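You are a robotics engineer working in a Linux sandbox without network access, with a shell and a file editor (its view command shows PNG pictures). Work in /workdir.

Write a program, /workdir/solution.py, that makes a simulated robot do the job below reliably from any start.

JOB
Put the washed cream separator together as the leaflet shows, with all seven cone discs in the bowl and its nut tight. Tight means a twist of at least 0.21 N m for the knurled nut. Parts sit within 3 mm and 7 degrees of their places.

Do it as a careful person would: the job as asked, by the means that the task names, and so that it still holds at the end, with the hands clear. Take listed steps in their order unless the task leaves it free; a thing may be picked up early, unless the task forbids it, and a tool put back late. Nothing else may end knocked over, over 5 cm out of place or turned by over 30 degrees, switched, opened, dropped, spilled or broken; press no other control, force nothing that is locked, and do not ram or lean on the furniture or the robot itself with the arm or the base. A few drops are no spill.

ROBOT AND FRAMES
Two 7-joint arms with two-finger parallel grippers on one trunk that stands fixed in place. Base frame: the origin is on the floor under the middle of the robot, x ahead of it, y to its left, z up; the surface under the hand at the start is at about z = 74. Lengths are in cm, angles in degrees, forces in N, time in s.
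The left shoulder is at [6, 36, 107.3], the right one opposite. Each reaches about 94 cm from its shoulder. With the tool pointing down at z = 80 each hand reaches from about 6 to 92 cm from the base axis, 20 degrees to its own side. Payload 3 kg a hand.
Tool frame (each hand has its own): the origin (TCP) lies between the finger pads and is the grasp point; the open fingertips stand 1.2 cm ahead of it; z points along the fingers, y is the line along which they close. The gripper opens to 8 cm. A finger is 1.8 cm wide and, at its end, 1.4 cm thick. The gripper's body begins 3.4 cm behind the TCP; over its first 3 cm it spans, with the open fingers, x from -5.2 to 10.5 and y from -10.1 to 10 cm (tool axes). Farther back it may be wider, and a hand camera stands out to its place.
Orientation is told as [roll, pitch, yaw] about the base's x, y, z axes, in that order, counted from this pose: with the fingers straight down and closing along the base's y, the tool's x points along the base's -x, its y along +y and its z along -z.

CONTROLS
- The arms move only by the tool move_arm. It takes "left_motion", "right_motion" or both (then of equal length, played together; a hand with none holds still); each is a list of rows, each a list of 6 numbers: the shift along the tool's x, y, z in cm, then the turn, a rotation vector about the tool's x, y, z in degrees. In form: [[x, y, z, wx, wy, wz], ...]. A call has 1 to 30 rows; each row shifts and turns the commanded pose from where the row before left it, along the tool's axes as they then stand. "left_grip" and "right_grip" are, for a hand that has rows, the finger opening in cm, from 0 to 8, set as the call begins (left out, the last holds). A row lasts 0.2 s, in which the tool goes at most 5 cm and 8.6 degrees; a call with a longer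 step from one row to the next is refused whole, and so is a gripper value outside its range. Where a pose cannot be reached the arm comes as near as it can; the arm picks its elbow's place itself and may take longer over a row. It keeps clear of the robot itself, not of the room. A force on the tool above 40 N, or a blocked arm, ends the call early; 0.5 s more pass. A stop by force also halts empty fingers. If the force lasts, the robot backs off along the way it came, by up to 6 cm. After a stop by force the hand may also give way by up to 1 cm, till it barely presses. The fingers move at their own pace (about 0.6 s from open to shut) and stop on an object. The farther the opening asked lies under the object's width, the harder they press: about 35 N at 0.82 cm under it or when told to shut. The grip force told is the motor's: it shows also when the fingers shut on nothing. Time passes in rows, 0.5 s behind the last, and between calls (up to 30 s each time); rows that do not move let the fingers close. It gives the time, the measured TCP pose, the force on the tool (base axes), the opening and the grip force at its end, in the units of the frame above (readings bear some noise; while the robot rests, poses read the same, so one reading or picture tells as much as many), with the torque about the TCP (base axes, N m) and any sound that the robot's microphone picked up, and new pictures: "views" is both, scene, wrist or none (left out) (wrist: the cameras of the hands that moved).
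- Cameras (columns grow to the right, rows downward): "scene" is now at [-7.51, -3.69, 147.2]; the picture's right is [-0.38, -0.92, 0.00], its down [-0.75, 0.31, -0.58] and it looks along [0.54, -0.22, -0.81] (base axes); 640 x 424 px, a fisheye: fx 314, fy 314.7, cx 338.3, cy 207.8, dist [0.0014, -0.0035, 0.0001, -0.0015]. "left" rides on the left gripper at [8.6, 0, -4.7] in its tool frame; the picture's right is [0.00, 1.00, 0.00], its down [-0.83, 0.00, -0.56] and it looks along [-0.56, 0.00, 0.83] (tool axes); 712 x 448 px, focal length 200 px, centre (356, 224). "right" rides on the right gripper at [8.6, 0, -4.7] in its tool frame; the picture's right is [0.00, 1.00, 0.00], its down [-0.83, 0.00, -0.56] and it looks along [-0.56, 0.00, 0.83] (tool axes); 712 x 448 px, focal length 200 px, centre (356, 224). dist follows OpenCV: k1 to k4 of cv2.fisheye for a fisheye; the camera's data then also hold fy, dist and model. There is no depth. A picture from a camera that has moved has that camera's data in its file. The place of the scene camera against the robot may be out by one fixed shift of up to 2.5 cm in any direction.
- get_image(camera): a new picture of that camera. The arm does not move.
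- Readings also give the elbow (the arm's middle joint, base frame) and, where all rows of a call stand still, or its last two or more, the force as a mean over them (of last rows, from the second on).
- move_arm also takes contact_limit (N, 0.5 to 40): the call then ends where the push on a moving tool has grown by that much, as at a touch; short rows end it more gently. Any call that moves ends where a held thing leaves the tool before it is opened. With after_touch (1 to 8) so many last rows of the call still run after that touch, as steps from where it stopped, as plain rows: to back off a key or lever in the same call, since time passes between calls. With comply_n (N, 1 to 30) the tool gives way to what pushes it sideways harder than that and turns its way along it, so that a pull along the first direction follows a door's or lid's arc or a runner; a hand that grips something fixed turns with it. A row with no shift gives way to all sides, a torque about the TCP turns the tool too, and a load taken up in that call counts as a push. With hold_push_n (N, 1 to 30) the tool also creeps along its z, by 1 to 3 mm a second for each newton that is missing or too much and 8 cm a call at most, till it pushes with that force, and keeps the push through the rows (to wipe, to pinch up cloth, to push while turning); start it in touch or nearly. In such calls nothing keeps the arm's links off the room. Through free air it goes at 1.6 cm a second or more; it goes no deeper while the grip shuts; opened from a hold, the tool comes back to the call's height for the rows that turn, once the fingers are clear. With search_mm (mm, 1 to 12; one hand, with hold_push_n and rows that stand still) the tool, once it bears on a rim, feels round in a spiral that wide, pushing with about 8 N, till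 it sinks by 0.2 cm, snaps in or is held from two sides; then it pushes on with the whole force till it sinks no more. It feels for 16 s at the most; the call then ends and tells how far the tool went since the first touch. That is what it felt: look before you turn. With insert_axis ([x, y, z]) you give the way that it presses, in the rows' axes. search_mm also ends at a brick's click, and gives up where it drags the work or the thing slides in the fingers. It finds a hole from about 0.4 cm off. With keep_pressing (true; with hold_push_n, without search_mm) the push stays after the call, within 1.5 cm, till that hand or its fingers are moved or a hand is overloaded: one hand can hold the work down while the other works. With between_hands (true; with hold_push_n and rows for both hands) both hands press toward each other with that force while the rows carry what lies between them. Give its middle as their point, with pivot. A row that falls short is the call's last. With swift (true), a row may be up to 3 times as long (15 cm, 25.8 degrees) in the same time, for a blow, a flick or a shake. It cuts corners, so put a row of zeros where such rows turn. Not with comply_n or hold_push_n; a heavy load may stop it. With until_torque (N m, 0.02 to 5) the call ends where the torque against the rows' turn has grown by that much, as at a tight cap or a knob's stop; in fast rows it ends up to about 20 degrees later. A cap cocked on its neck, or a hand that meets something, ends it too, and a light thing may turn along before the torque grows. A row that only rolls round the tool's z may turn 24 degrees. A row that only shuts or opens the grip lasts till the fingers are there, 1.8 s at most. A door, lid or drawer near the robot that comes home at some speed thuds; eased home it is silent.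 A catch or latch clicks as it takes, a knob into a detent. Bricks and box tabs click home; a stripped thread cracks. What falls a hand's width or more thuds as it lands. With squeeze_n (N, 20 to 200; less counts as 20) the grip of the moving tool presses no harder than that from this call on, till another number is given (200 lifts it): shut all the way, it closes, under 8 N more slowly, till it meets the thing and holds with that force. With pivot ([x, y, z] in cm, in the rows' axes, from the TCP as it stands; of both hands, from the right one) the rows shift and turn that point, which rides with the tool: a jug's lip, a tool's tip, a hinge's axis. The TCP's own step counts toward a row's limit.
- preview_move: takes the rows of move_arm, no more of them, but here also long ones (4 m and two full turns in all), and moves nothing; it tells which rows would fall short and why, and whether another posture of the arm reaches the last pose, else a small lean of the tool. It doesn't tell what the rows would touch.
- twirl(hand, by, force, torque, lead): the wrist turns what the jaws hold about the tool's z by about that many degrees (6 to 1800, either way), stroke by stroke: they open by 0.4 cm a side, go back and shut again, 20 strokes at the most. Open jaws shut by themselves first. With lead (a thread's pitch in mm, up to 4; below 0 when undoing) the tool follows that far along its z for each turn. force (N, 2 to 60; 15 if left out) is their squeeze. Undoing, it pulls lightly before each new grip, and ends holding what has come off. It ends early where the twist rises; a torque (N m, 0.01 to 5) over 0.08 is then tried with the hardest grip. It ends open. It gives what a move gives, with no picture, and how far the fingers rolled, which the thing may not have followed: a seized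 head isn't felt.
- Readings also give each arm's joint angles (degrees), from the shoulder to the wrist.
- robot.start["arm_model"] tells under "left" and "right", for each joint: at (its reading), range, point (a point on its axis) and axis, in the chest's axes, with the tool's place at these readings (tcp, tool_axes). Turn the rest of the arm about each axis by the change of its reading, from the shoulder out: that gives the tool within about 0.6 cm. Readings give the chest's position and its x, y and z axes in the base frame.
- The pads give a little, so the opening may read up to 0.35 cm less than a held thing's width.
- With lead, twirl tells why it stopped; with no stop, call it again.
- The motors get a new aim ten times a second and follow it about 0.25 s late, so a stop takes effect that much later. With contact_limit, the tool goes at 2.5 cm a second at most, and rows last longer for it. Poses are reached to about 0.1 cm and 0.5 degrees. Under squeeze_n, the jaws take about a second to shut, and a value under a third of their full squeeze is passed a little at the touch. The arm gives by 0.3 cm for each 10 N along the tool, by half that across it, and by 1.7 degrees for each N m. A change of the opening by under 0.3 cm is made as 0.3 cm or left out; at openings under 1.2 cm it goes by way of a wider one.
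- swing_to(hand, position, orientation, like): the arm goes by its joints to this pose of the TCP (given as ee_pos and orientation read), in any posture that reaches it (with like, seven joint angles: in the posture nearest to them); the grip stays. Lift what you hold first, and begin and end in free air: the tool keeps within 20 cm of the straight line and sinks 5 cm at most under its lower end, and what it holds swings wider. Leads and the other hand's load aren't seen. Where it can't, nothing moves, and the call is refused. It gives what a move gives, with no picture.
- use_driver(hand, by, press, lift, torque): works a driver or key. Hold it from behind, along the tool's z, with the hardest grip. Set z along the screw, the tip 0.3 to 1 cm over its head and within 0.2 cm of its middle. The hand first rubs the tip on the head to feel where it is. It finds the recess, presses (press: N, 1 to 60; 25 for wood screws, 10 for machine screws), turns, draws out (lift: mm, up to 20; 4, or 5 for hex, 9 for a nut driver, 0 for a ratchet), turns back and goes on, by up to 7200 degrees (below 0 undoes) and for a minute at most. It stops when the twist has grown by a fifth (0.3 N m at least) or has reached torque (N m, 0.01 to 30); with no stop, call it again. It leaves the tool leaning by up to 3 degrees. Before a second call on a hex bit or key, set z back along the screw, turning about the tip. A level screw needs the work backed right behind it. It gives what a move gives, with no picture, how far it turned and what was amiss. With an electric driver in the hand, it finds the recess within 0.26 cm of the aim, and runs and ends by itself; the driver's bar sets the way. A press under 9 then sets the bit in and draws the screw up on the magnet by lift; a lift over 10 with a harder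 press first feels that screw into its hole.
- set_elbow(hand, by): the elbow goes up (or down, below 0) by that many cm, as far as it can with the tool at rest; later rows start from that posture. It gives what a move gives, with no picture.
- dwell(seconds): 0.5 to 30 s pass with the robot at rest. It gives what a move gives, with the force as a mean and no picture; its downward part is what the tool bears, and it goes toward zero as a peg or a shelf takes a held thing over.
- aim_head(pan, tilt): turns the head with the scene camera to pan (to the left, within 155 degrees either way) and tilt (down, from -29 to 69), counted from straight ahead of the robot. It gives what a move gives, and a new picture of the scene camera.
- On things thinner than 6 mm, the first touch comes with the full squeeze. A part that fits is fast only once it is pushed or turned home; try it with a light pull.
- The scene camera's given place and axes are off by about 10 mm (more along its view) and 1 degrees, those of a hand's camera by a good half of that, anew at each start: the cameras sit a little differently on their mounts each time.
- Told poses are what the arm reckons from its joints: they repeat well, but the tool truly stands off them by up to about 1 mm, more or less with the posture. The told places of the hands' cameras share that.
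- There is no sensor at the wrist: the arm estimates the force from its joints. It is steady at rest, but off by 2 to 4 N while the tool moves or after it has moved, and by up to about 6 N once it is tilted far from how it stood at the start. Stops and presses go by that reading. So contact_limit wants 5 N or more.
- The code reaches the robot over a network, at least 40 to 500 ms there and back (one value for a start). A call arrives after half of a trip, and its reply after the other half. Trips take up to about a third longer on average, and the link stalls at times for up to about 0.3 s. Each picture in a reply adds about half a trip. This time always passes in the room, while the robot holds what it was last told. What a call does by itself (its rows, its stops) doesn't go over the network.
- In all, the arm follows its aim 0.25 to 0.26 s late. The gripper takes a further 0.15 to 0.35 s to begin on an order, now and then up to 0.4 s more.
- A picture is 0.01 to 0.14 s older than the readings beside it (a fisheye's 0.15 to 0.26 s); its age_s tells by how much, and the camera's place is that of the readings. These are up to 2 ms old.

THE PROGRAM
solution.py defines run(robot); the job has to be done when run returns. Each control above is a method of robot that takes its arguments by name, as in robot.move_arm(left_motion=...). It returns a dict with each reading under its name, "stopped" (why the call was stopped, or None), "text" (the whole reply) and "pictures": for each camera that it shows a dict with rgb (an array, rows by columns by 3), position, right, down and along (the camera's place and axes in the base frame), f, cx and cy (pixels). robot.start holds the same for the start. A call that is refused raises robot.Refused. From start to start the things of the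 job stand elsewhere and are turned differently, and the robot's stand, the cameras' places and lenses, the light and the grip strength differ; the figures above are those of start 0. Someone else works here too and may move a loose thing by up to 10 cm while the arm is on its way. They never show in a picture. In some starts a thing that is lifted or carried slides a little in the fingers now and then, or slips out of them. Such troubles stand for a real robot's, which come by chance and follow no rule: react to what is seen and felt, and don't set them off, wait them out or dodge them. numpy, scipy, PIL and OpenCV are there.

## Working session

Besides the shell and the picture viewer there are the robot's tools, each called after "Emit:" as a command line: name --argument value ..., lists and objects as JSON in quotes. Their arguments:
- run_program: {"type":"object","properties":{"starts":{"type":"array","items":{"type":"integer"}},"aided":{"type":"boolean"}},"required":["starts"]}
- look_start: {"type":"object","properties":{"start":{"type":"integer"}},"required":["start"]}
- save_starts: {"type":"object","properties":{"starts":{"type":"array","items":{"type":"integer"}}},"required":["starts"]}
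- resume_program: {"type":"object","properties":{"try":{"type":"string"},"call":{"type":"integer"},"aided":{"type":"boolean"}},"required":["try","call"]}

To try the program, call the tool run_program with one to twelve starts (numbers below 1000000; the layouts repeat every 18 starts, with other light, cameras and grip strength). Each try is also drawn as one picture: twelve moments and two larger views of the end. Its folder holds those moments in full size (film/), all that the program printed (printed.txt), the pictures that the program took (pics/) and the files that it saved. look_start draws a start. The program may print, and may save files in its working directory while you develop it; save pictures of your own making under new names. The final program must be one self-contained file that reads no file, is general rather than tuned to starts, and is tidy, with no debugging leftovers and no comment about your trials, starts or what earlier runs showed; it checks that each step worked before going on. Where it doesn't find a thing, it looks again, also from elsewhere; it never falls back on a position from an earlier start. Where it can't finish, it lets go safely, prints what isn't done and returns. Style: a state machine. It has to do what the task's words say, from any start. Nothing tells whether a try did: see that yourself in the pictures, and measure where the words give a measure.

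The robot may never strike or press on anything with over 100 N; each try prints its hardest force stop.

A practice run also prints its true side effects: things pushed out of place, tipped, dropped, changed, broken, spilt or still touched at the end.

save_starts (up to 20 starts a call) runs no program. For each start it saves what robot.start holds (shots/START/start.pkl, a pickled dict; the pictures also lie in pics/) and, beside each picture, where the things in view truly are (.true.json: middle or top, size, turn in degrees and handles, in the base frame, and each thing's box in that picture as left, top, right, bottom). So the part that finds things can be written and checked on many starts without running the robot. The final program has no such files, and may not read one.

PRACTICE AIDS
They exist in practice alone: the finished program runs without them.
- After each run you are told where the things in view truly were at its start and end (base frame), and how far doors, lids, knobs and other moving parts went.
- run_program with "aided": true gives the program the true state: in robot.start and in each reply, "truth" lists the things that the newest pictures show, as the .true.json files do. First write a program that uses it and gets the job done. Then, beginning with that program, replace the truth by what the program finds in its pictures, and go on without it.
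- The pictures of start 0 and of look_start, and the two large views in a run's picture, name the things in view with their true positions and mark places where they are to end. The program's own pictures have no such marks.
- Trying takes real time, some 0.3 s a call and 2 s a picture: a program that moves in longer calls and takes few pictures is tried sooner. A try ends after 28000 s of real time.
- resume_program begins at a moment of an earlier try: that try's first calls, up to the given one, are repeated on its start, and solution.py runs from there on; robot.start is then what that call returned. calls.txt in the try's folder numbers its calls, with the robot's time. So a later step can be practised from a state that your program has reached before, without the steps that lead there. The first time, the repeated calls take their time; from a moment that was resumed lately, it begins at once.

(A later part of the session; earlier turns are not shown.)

```bash
cd /workdir && cat src/a_geometry.py src/b_shapes.py
```

```text
"""Put the cream separator together with two arms and their hand cameras.

The parts are bodies of revolution.  They are found by matching their outlines with the
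edges and colours in the hand cameras' pictures, and the same fit calibrates the cameras.
A state machine takes each part through looking, gripping, measuring it in the fingers,
seating it by touch and checking it by sight.  Lengths are in cm, angles in degrees.
"""
import contextlib
import copy
import itertools
from collections import namedtuple

import cv2
import numpy as np
from scipy.spatial import cKDTree
from scipy.spatial.transform import Rotation

cv2.setNumThreads(1)

# ---------------------------------------------------------------------------- geometry

TABLE = 74.0
UP = np.array([0.0, 0.0, 1.0])
FINGERS_DOWN = np.diag([-1.0, 1.0, -1.0])
HANDS = ("left", "right")
SIDE = {"left": 1.0, "right": -1.0}
OTHER = {"left": "right", "right": "left"}


def turn(vector):
    """Rotation matrix of a rotation vector."""
    return Rotation.from_rotvec(np.array(vector, float), degrees=True).as_matrix()


def turn_vector(matrix):
    """Rotation vector of a rotation matrix."""
    return Rotation.from_matrix(matrix).as_rotvec(degrees=True)


def spin(yaw):
    """Rotation matrix (or matrices) about z."""
    return turn(np.multiply.outer(yaw, UP))


def heading(yaw):
    """Level unit vector (or vectors) of a yaw angle."""
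    angle = np.radians(yaw)
    return np.stack([np.cos(angle), np.sin(angle), 0 * angle], -1)


def bearing(vector):
    """Yaw angle of a vector (or vectors)."""
    return np.degrees(np.arctan2(vector[..., 1], vector[..., 0]))


def wrap(angle, period=360.0):
    return (angle + period / 2) % period - period / 2


def length(vector):
    return np.linalg.norm(vector, axis=-1)


def unit(vector):
    return vector / np.maximum(length(vector), 1e-9)[..., None]


def lean(axis):
    """Rotation vector of the shortest turn from straight up to a unit axis."""
    across = np.cross(UP, axis) + [1e-8, 0, 0]
    return unit(across) * np.degrees(np.arctan2(length(across), axis[..., 2]))[..., None]


def tilted(tilts):
    """Rotation matrices that lean by each of the tilts, to all sides."""
    return [turn(tilt * heading(yaw)) for tilt in tilts
            for yaw in np.linspace(0, 360, 1 + int(22 * np.sin(np.radians(tilt))), endpoint=False)]


def lattice(*axes):
    """All combinations of the values along each axis, one to a row."""
    return np.stack(np.meshgrid(*axes, indexing="ij"), -1).reshape(-1, len(axes)).astype(float)


def span(half, step):
    """Evenly spaced values on both sides of zero."""
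    count = int(round(half / step))
    return np.arange(-count, count + 1) * step


class Pose:
    """A rigid motion; a @ b chains two of them, and pose(points) moves points."""

    def __init__(self, p=(0, 0, 0), R=np.eye(3)):
        self.p = np.array(p, float)
        self.R = np.array(R, float)

    def __matmul__(self, other):
        return Pose(self(other.p), self.R @ other.R)

    def __call__(self, points):
        return np.asarray(points) @ self.R.T + self.p

    def local(self, points):
        return (np.asarray(points) - self.p) @ self.R

    def inverse(self):
        return Pose(-self.p @ self.R, self.R.T)

    def shifted(self, shift):
        return Pose(self.p + shift, self.R)

    def at_height(self, z):
        return Pose([self.p[0], self.p[1], z], self.R)

    def is_near(self, other, distance, angle):
        return (length(self.p - other.p) < distance
                and length(turn_vector(self.R.T @ other.R)) < angle)

    @property
    def tilt(self):
        return float(length(lean(self.R[:, 2])))

    @property
    def yaw(self):
        return float(bearing(turn(-lean(self.R[:, 2])) @ self.R[:, 0]))


# ---------------------------------------------------------------------------- the parts

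RIM = True
ALL_ROUND = (0, 0, 0)


class Shape:
    """A body of revolution, given by its closed (r, z) outline, with extra straight edges.

    Corners marked RIM show as circles in a picture.  A straight edge is given by its ends
    and the side from which it can be seen.  The origin is the middle of the foot.
    """

    GAP = 0.3

    def __init__(self, colour, outline, lines=()):
        self.colour = colour
        self.outline = np.array([corner[:2] for corner in outline], float)
        self.radius, self.height = self.outline.max(0)
        self.sides = list(zip(self.outline, np.roll(self.outline, -1, 0)))
        edges = [self.circle(*corner[:2], self.GAP) for corner in outline if len(corner) > 2]
        facing = [ALL_ROUND] * len(edges) + [line[2] for line in lines]
        edges += [self.line(*np.array(line[:2], float), self.GAP) for line in lines]
        self.edges = np.vstack(edges)
        self.facing = np.repeat(facing, [len(edge) for edge in edges], 0)
        self.skin = np.vstack([self.band(a, b) for a, b in self.sides
                               if a[0] + b[0] > 0 and length(b - a) > 0.45])

    def band(self, a, b):
        """Points round the middle of one side of the outline, with their normals."""
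        points, tangents = np.hsplit(self.circle(*(a + b) / 2, self.radius / 4), 2)
        dr, dz = unit(b - a)
        return np.hstack([points, dz * np.cross(tangents, UP) - dr * UP])

    @staticmethod
    def circle(r, z, gap):
        yaws = np.linspace(0, 360, int(np.clip(2 * np.pi * r / gap, 16, 90)), endpoint=False)
        return np.hstack([r * heading(yaws) + z * UP, heading(yaws + 90)])

    @staticmethod
    def line(a, b, gap):
        count = max(1, int(length(b - a) / gap))
        share = (np.arange(count)[:, None] + 0.5) / count
        return np.hstack([a + share * (b - a), np.tile(unit(b - a), (count, 1))])

    def lowest(self, pose):
        """Height of the body's lowest point."""
        upright = pose.R[2, 2]
        return pose.p[2] + (self.outline @ [-length(pose.R[:2, 2]), upright]).min()

    def hides(self, points, eye):
        """Which of the points this body hides from the eye (all in its own frame)."""
        ray = unit(eye - points)
        start = self.outline
        dr, dz = (np.roll(start, -1, 0) - start).T
        dz = np.where(abs(dz) < 1e-3, 1e-3, dz)
        r0 = start[:, 0] + dr / dz * (points[:, 2:] - start[:, 1])
        growth = dr / dz * ray[:, 2:]
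        a = (ray[:, :2] ** 2).sum(1, keepdims=True) - growth ** 2
        a = np.where(abs(a) < 1e-12, 1e-12, a)
        b = (points[:, :2] * ray[:, :2]).sum(1, keepdims=True) - r0 * growth
        c = (points[:, :2] ** 2).sum(1, keepdims=True) - r0 ** 2
        square = b * b - a * c
        root = np.sqrt(np.maximum(square, 0))
        hidden = np.zeros(len(points), bool)
        for distance in ((-b - root) / a, (-b + root) / a):
            share = (points[:, 2:] + distance * ray[:, 2:] - start[:, 1]) / dz
            hidden |= ((square > 0) & (distance > 0.12) & (share >= 0) & (share <= 1)).any(1)
        return hidden

    def visible_skin(self, eye):
        """Points of the surface that face the eye squarely enough to show their colour."""
        points, normals = np.hsplit(self.skin, 2)
        points = points[(unit(eye - points) * normals).sum(1) > 0.4]
        return points[~self.hides(points, eye)]

    def visible_edges(self, eye):
        """Points and tangents of the rims, edges and silhouettes that the eye sees."""
        edges = [self.edges[((eye - self.edges[:, :3]) * self.facing).sum(1) >= 0]]
        distance, yaw = max(length(eye[:2]), 1e-6), bearing(eye)
        for (r0, z0), (r1, z1) in self.sides:
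            if z1 - z0 < 0.35 or r0 + r1 == 0:
                continue
            cosine = (r0 + (r1 - r0) / (z1 - z0) * (eye[2] - z0)) / distance
            if abs(cosine) < 0.9:
                for way in heading(yaw + np.degrees(np.arccos(cosine)) * np.array([-1, 1])):
                    edges.append(self.line((r0 + 0.003) * way + z0 * UP,
                                           (r1 + 0.003) * way + z1 * UP,
                                           self.GAP * length(eye) / distance))
        edges = np.vstack(edges)
        edges = edges[~self.hides(edges[:, :3], eye)]
        return edges[:, :3], edges[:, 3:]


def wire_shape(colour, lines, skin):
    """A shape that has only straight edges, and some points of its surface with their normals."""
    shape = Shape(colour, [(0, 0), (0.5, 0), (0, 0.1)], lines)
    shape.skin = skin
    return shape


def leaflet():
    """The leaflet, which leans back from the middle of its lower edge."""
    left, right, rise = np.array([[0, 21.05, 0.47], [0, -21.05, 0.47], [15, 0, 26]])
    ends = [(left, right), (left, left + rise), (right, right + rise), (left + rise, right + rise)]
    return wire_shape("pale", [(a, b, ALL_ROUND) for a, b in ends],
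                      lattice([1], span(19, 1), [2.2], [-0.87], [0], [0.5]))


def plate(x, y, top):
    """Edges of a rectangular plate."""
    corners = np.array([(x, y, 0), (-x, y, 0), (-x, -y, 0), (x, -y, 0)])
    sides = list(zip(corners, np.roll(corners, 1, 0)))
    return ([(a + top * UP, b + top * UP, ALL_ROUND) for a, b in sides]
            + [(a, b, unit(a + b) - 0.3 * UP) for a, b in sides])


def channel(top):
    """Edges of a spout's channel, which slopes away along x."""
    end, low = top - 0.52, top - 1.83
    lines = [((5, y, top), (10.37, y, end), ALL_ROUND) for y in (-0.9, -0.63, 0.63, 0.9)]
    for y in (-0.9, 0.9):
        lines += [((5, y, top - 1.3), (10.37, y, low), (0, y, -0.15)),
                  ((10.37, y, end), (10.37, y, low), (0, y, -0.15))]
    return lines + [((10.37, -0.9, low), (10.37, 0.9, low), (1, 0, 0)),
                    ((10.37, -0.6, low + 0.3), (10.37, 0.6, low + 0.3), (1, 0, 0))]


SKIRT = [(5.1, 0.8), (5.1, 0), (5.39, 0, RIM), (5.39, 0.98, RIM), (5, 0.98)]
SHAPES = {
    "leaflet": leaflet(),
    "drive": Shape("pale", [(0, 0.6), (5.71, 0.6), (4.79, 4.38), (4.88, 4.9), (5, 4.9),
                            (5, 6.5, RIM), (4.49, 6.6, RIM), (4.49, 5.65, RIM), (0.92, 5.7),
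                            (0.91, 6, RIM), (0, 6)], plate(6.2, 6.6, 0.6)),
    "base": Shape("pale", [(0, 0), (1.2, 0), (1.2, 0.7), (3.25, 0.71, RIM), (3.28, 1.38, RIM),
                           (2.43, 1.38), (2.43, 1.68, RIM), (1.18, 3.34, RIM), (0.8, 3.34),
                           (0.8, 8.9), (0.6, 9.2, RIM), (0, 9.2)]),
    "ring": Shape("orange", [(3, 0, RIM), (3, 0.5, RIM), (2.5, 0.5, RIM), (2.5, 0, RIM)]),
    "disc": Shape("pale", [(2.5, 0), (2.7, 0.22, RIM), (1.23, 1.72, RIM), (0.86, 1.7, RIM)]),
    "neck": Shape("yellow", [(2.5, 0), (2.7, 0.2, RIM), (1.24, 1.71, RIM), (1.24, 2.61, RIM),
                             (0.86, 2.6, RIM), (0.86, 1.7)]),
    "hood": Shape("pale", [(3.19, 0, RIM), (3.19, 3.41, RIM), (1.69, 4.91, RIM),
                           (1.69, 6.11, RIM), (0.87, 6.11, RIM), (0.87, 5.6), (2.9, 3.3),
                           (2.9, 0, RIM)]),
    "nut": Shape("yellow", [(1.36, 0, RIM), (1.36, 1.2, RIM), (0.83, 1.2, RIM), (0.83, 0)]),
    "milk": Shape("blue", SKIRT + [(5, 5.6, RIM), (4.69, 5.69, RIM), (4.69, 1), (3.8, 1),
                                   (3.75, 3.24), (3.66, 3.24, RIM), (3.66, 0.8)], channel(3.75)),
    "cream": Shape("yellow", SKIRT + [(4.97, 4.39, RIM), (4.69, 4.41, RIM), (4.69, 1), (3.7, 1),
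                                      (2.6, 3.16), (2.42, 3.16, RIM), (3.6, 0.8)], channel(3.1)),
    "chamber": Shape("pale", SKIRT + [(4.98, 3.33, RIM), (4.69, 3.43, RIM), (4.69, 1.01, RIM),
                                      (0.57, 1.05, RIM), (0.57, 0.7)]),
    "float": Shape("red", [(0, 0), (2.3, 0), (2.5, 0.2, RIM), (2.5, 1.4, RIM), (2.3, 1.6, RIM),
                           (0, 1.6)]),
    "vat": Shape("pale", [(5.1, 0.8), (5.1, 0), (5.42, 0, RIM), (5.22, 0.91, RIM),
                          (6.92, 3.55, RIM), (6.9, 6.19, RIM), (6.61, 6.21, RIM), (6.6, 3.7),
                          (4.89, 1.06, RIM), (1, 1.1), (1, 2.36, RIM), (0.6, 2.37, RIM),
                          (0.6, 0.7)]),
    "stopper": Shape("black", [(0, 0), (0.5, 0.1, RIM), (0.58, 1.55), (0.8, 1.6, RIM),
                               (0.8, 1.85, RIM), (0.4, 2.35), (0.4, 5.75), (0.85, 5.8, RIM),
                               (0.85, 7.45, RIM), (0, 7.6)]),
}
CHANNELS = {kind: wire_shape(SHAPES[kind].colour, channel(top),
                             lattice(np.arange(6.5, 10, 0.5), [0], [top - 0.8], [0], [0], [1]))
            for kind, top in (("milk", 3.75), ("cream", 3.1))}

# The leaflet's steps, each with the height over the table at which the part's foot is set.
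STEPS = ([("base", 6.0), ("ring", 7.4)] + [("disc", 8.05 + 0.4 * i) for i in range(7)]
         + [("neck", 10.85), ("hood", 7.9), ("nut", 14.85), ("milk", 5.9), ("cream", 10.9),
            ("chamber", 14.6), ("float", 15.7), ("vat", 17.3), ("stopper", 18.2)])
SPOUT_YAW = {"milk": 135.0, "cream": -135.0}
RACK_HEIGHT = {"ring": 1.9, "disc": 2.1, "neck": 2.1, "stopper": 1.1}
FALLEN_TILTS = {"base": (108,), "disc": (39, 180), "neck": (39, 135), "hood": (90, 180),
                "stopper": (90,)}
THREADED = ("ring", "disc", "neck")
CASINGS = ("milk", "cream", "chamber", "vat")
REVERSIBLE = ("ring", "nut", "float")
BOARD = 1.0
WALL_TOP = 300.0
POST_TOP = TABLE + 15.2
```

```bash
cd /workdir && cat src/c_vision.py
```

```text
# ---------------------------------------------------------------------------- pictures

LENS = Pose([8.57, 0, -4.76], turn([0, -34.2, 0]) @ spin(90))
FINGER_BLOCKS = [
    np.vstack([lattice([-0.85, 0.85], [0.1, 1.35], [1.15]),
               lattice([-0.85, 0.85], [0.1, 1.75], [-0.7])]),
    np.vstack([lattice([-0.85, 0.85], [0.9, 1.75], [-0.7]),
               lattice([-0.85, 0.85], [1.9, 3.1], [-2.5]), lattice([-1, 1], [1.3, 3], [-4.5])])]
PALM_BLOCK = lattice([-2, 2.4], [-11, 11], [-3.4, -7])
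NO_SHIFT = np.zeros((1, 3))
PACKING = 100


def pack(image):
    """An image of small numbers in half the memory."""
    return (image * PACKING).round().astype(np.int16)


def sample(image, pixels):
    """A packed image's values between its pixels; zero outside it."""
    flat = pixels.reshape(-1, 2)
    padded = np.zeros(((len(flat) // 512 + 1) * 512, 2), np.float32)
    padded[:len(flat)] = flat
    values = cv2.remap(image, padded.reshape(-1, 512, 2), None, cv2.INTER_LINEAR)
    values = values.reshape(len(padded), -1)[:len(flat)] / np.float32(PACKING)
    return values.reshape(pixels.shape[:-1] + image.shape[2:])


def ramp(value, zero, one):
    return np.clip((value - zero) / (one - zero), 0, 1)


def tint(rgb, colour):
    """How well each pixel fits a colour, from 0 to 1."""
    red, green, blue = cv2.split(rgb.astype(np.float32))
    warm, gold = np.log((red + 8) / (green + 8)), np.log((green + 8) / (blue + 8))
    bright = np.maximum(red, np.maximum(green, blue))
    if colour == "yellow":
        return ramp(gold - warm, 0.2, 0.45)
    if colour == "blue":
        return ramp(gold, 0.03, -0.1)
    if colour == "red":
        return ramp(warm - gold, 0.15, 0.35)
    if colour == "orange":
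        return (ramp(warm, 0.53, 0.68) * ramp(abs(warm - gold - 0.12), 0.57, 0.42)
                * ramp(bright, 70, 100))
    if colour == "black":
        return ramp(bright, 125, 90) * ramp(warm + gold, 0.9, 0.65) * ramp(gold, -0.1, 0)
    return ramp(warm + gold, 0.8, 0.55) * ramp(warm + gold, -0.3, -0.1) * ramp(bright, 55, 85)


class Offset:
    """A small unknown shift and turn, with the spread expected of each of its six numbers."""

    def __init__(self, spread):
        self.spread = np.array(spread, float)
        self.value = np.zeros(6)

    @property
    def pose(self):
        return Pose(self.value[:3], turn(self.value[3:]))


class Thing:
    """A shape at a guessed pose, which pictures correct by an offset within a frame."""

    def __init__(self, kind, pose, spread=(1, 1, 0.02, 0.1, 0.1, 5), frame=None):
        self.kind, self.shape = kind, SHAPES[kind]
        self.guess, self.frame = pose, frame or Pose(pose.p)
        self.offset = Offset(spread)
        self.pose = pose
        self.score = 0.0

    def update(self):
        self.pose = self.frame @ self.offset.pose @ self.frame.inverse() @ self.guess

    @property
    def middle(self):
        return self.pose(self.shape.height / 2 * UP)

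    def hides(self, points, eye):
        ray, gap = unit(eye - points), self.middle - points
        size = np.hypot(self.shape.radius, self.shape.height / 2)
        hidden = length(np.cross(gap, ray)) < size
        if hidden.any():
            hidden[hidden] = self.shape.hides(self.pose.local(points[hidden]), self.pose.local(eye))
        return hidden


class View:
    """One picture of a hand camera."""

    def __init__(self, picture, mount, opening):
        axes = np.array([picture["right"], picture["down"], picture["along"]], float).T
        left, _, right = np.linalg.svd(axes)
        self.told = Pose(picture["position"], left @ right)
        self.focal = float(picture["f"])
        self.centre = np.array([picture["cx"], picture["cy"]], np.float32) - 0.5
        self.mount, self.opening = mount, opening
        self.drift = Offset([0.03] * 3 + [0.05] * 3)
        rgb = cv2.GaussianBlur(np.asarray(picture["rgb"], np.float32), (0, 0), 0.7)
        gx, gy = cv2.Scharr(rgb, cv2.CV_32F, 1, 0) / 32, cv2.Scharr(rgb, cv2.CV_32F, 0, 1) / 32
        xx, yy, xy = ((a * b).sum(2) for a, b in ((gx, gx), (gy, gy), (gx, gy)))
        grain = np.dstack([xx - yy, 2 * xy]) / (xx + yy + 7 ** 2)[..., None]
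        self.rgb, self.gx, self.gy = rgb.round().astype(np.uint8), pack(gx), pack(gy)
        self.grain = pack(cv2.GaussianBlur(grain, (0, 0), 0.8))
        self.tints = {}
        self.update()
        self.mask_hand()

    def update(self):
        self.pose = self.told @ self.drift.pose @ self.mount.pose

    def pixel(self, local):
        return self.focal * local[..., :2] / np.maximum(local[..., 2:], 0.5) + self.centre

    def project(self, points):
        return self.pixel(self.pose.local(points))

    def mask_hand(self):
        """Mark the pixels: 2 where they are free, 1 where they show the camera's own hand."""
        lens = LENS @ self.mount.pose
        blocks = [(block + [0, self.opening / 2, 0]) * [1, side, 1]
                  for block in FINGER_BLOCKS for side in (-1, 1)] + [PALM_BLOCK]
        free = np.zeros(self.rgb.shape[:2], np.uint8)
        free[2:-2, 2:-2] = 2 * PACKING
        for block in blocks:
            corners = self.pixel(lens.local(block)).round().astype(np.int32)
            cv2.fillConvexPoly(free, cv2.convexHull(corners), PACKING)
        self.free = cv2.erode(free, np.ones((3, 3), np.uint8))

    def cover(self, things):
        """An image that marks the pixels which the things take up."""
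        image = np.zeros(self.free.shape, np.uint8)
        for thing in things:
            shape = thing.shape
            blocks = [np.vstack([shape.circle(r, z, 2) for r, z in side]) for side in shape.sides]
            for block in blocks + [shape.edges[length(shape.edges[:, :2]) > shape.radius + 0.1]]:
                local = self.pose.local(thing.pose(block[:, :3]))
                if len(block) and local[:, 2].min() > 2:
                    corners = self.pixel(local).round().astype(np.int32)
                    cv2.fillConvexPoly(image, cv2.convexHull(corners), PACKING)
        return cv2.dilate(image, np.ones((9, 9), np.uint8))

    def sees(self, points, others=()):
        seen = self.read(self.free, points, NO_SHIFT)[1][0]
        for other in others:
            seen &= ~other.hides(points, self.pose.p)
        return seen

    def edges(self, shape, pose):
        """A shape's visible edge points, with their normals in the picture."""
        points, tangents = shape.visible_edges(pose.local(self.pose.p))
        along = unit(self.project(pose(points + 0.01 * tangents)) - self.project(pose(points)))
        return pose(points), along[:, ::-1] * [-1, 1]

    def tint(self, colour, widened):
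        if colour not in self.tints:
            exact = pack(tint(self.rgb, colour)).astype(np.uint8)
            self.tints = {colour: (exact, cv2.dilate(exact, np.ones((5, 5), np.uint8)))}
        return self.tints[colour][widened]

    def read(self, image, points, shifts):
        """An image's values at the points under each shift, and where they are in view."""
        x, y, depth = (a + b[:, None] for a, b in zip(self.pose.local(points).T.astype(np.float32),
                                                      (shifts @ self.pose.R).T.astype(np.float32)))
        scale = self.focal / np.maximum(depth, 0.5)
        pixels = np.stack([x * scale + self.centre[0], y * scale + self.centre[1]], -1)
        _, by_y, by_depth = LENS.R[0].astype(np.float32)
        before_fingers = by_y * y + by_depth * depth > 0.9 - float(LENS(self.mount.value[:3])[0])
        seen = (sample(self.free, pixels) + before_fingers >= 2) & (depth > 2)
        return sample(image, pixels), seen

    def edge_gaps(self, points, normals, reach):
        """Distance in pixels from each point to an edge along its normal, and trust in it."""
        steps = span(reach + 0.5, 0.5)
        pixels = self.project(points)[:, None] + steps[:, None] * normals[:, None]
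        gx, gy = sample(self.gx, pixels), sample(self.gy, pixels)
        nx, ny = normals[:, 0, None, None], normals[:, 1, None, None]
        across, along = length(gx * nx + gy * ny), length(gx * ny - gy * nx)
        inner = across[:, 1:-1]
        peaks = ((inner >= across[:, :-2]) & (inner > across[:, 2:])
                 & (inner > 2 * along[:, 1:-1]) & (inner > 3))
        best = (peaks * inner / (inner + 25) * np.exp(-0.5 * (steps[1:-1] / reach) ** 2)).argmax(1)
        rows = np.arange(len(best))
        before, peak, after = (across[rows, best + i] for i in range(3))
        gaps = steps[best + 1] + (before - after) / np.minimum(before - 2 * peak + after, -1e-6) / 4
        found = peaks[rows, best]
        return np.where(found, gaps, 0), found * peak / (peak + 12)


def by_camera(views):
    mounts = {id(view.mount): view.mount for view in views}.values()
    return [[view for view in views if view.mount is mount] for mount in mounts]


def motion_rows(frame, points, slopes):
    """How pixel gaps change with a shift and a turn (in degrees) of points within a frame."""
    slopes = slopes @ frame.R
    return np.hstack([slopes, np.radians(np.cross(frame.local(points), slopes))])


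def adjust(views, things, reaches, scenery=(), offsets=None):
    """Fit the offsets (those of the things, unless given) to the edges in the views."""
    offsets = offsets or [thing.offset for thing in things]
    slots = {id(offset): np.arange(6 * i, 6 * i + 6) for i, offset in enumerate(offsets)}
    for reach in reaches:
        normal = np.diag(np.concatenate([offset.spread for offset in offsets]) ** -2)
        pull = -normal @ np.concatenate([offset.value for offset in offsets])
        for view, thing in itertools.product(views, things):
            if length(thing.pose.p - view.pose.p) > 55:
                continue
            points, normals = view.edges(thing.shape, thing.pose)
            others = [other for other in (*things, *scenery)
                      if other is not thing and length(other.pose.p - thing.pose.p) < 25]
            seen = view.sees(points, others)
            points, normals = points[seen], normals[seen]
            gaps, trust = view.edge_gaps(points, normals, reach)
            trust /= 1 + (gaps / max(0.5, reach / 3)) ** 2
            local = view.pose.local(points)
            depthwise = -(normals * local[:, :2]).sum(1) / local[:, 2]
            slopes = view.focal / local[:, 2:] * np.c_[normals, depthwise] @ view.pose.R.T
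            moved = thing.frame.shifted(thing.frame.R @ thing.offset.value[:3])
            camera_rows = -motion_rows(view.pose, points, slopes)
            terms = [(slots[id(offset)], rows) for offset, rows in (
                (thing.offset, motion_rows(moved, points, slopes)),
                (view.mount, camera_rows), (view.drift, camera_rows)) if id(offset) in slots]
            if terms:
                slot, rows = (np.hstack(column) for column in zip(*terms))
                normal[np.ix_(slot, slot)] += rows.T @ (rows * trust[:, None])
                pull[slot] += rows.T @ (trust * gaps)
        for offset, step in zip(offsets, np.linalg.solve(normal, pull).reshape(-1, 6)):
            offset.value += step
        for item in (*views, *things):
            item.update()


def thin_out(points, count):
    return np.linspace(0, len(points) - 1, min(count, len(points))).astype(int)


def mean_over_views(views, pose, shifts, scenery, detail, marks_in):
    """Weighted mean of the evidence at a shape's marks, for each of the shifts."""
    total, count = np.zeros((2, len(shifts)))
    for view in views:
        points, image, factors = marks_in(view)
        chosen = thin_out(points, detail)
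        weight = (20 / max(20, length(pose.p - view.pose.p))) ** 2 / max(1, len(chosen))
        for other in scenery:
            hidden = other.hides(points[chosen], view.pose.p)
            chosen = chosen[~hidden]
            count += 0.3 * weight * hidden.sum()
        values, seen = view.read(image, points[chosen], shifts)
        if factors is not None:
            values = values[..., 0] * factors[0][chosen] + values[..., 1] * factors[1][chosen]
        total += weight * (values * seen).sum(1)
        count += weight * seen.sum(1)
    return total / (count + 0.03)


def colour_match(views, shape, pose, shifts=NO_SHIFT, scenery=(), widened=False):
    def marks_in(view):
        skin = shape.visible_skin(pose.local(view.pose.p))
        return pose(skin), view.tint(shape.colour, widened), None

    return mean_over_views(views, pose, shifts, scenery, 30, marks_in)


def likeness(views, shape, pose, shifts=NO_SHIFT, scenery=(), detail=400):
    """How well the views show the shape at the pose, from 0 to 1, for each of the shifts."""
    def marks_in(view):
        points, normals = view.edges(shape, pose)
        nx, ny = normals.T.astype(np.float32)
        return points, view.grain, (nx * nx - ny * ny, 2 * nx * ny)

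    outline = mean_over_views(views, pose, shifts, scenery, detail, marks_in)
    colour = colour_match(views, shape, pose, shifts, scenery)
    return np.maximum(outline, 0) * ramp(colour, -0.2, 0.6)


def find_mount(views, thing):
    """Correct a camera's shift on its mount by a thing seen from all sides; gives its pose."""
    shifts = lattice(span(3, 0.15), span(3, 0.15), span(1.5, 0.75))
    rows, wanted, trust = [], [], []
    for view in views:
        axes = turn(lean(unit(view.pose.p - thing.middle))).T
        scores = likeness([view], thing.shape, thing.pose, shifts @ axes, detail=120)
        rows.append(np.c_[axes[:2, :2], -axes[:2] @ view.told.R])
        wanted.append(shifts[scores.argmax(), :2])
        trust += [scores.max() ** 2] * 2
    rows, wanted, weights = np.vstack(rows), np.hstack(wanted), np.array(trust)
    for _ in range(10):
        answer = np.linalg.lstsq(rows * weights[:, None], wanted * weights, rcond=None)[0]
        weights = trust / np.hypot(0.15, rows @ answer - wanted)
    views[0].mount.value[:3] += answer[2:]
    for view in views:
        view.update()
        view.mask_hand()
    return thing.pose.shifted([*answer[:2], 0]).at_height(TABLE)


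def search(views, kind, rests, area, count=4):
    """The best matches of a kind of thing within an area, in any of its resting poses."""
    shape, tile = SHAPES[kind], 12.0
    coarse = lattice(span(tile / 2, 1), span(tile / 2, 1), [0])
    fine = lattice(span(1 / 3, 1 / 3), span(1 / 3, 1 / 3), [0])
    hits = []
    for centre in lattice(*(np.arange(a + tile / 2, b + tile / 2, tile) for a, b in area), [0]):
        corners = centre + TABLE * UP + lattice([-5, 0, 5], [-5, 0, 5], [2])
        merit = [view.sees(corners).mean() / length(corners[4] - view.pose.p) for view in views]
        near = [views[i] for i in np.argsort(merit)[-4:] if merit[i] > 0]
        for rest in rests:
            pose = rest.shifted(centre)
            coloured = coarse[colour_match(near, shape, pose, coarse, widened=True) > 0.4]
            shifts = (coloured[:, None] + fine).reshape(-1, 3)
            if len(shifts):
                scores = likeness(near, shape, pose, shifts, detail=90)
                while scores.max() > 0.1:
                    best = shifts[scores.argmax()]
                    hits.append((scores.max(), pose.shifted(best), near))
                    scores[length(shifts - best) < 3] = 0
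    found = []
    for _, pose, near in sorted(hits, key=lambda hit: -hit[0]):
        thing = Thing(kind, pose)
        if len(found) < count and all(length(thing.middle - other.middle) > 2 for other in found):
            adjust(near, [thing], (2.5, 2, 1.5))
            thing.score = likeness(near, shape, thing.pose)[0]
            found.append(thing)
    return sorted(found, key=lambda thing: -thing.score)
```

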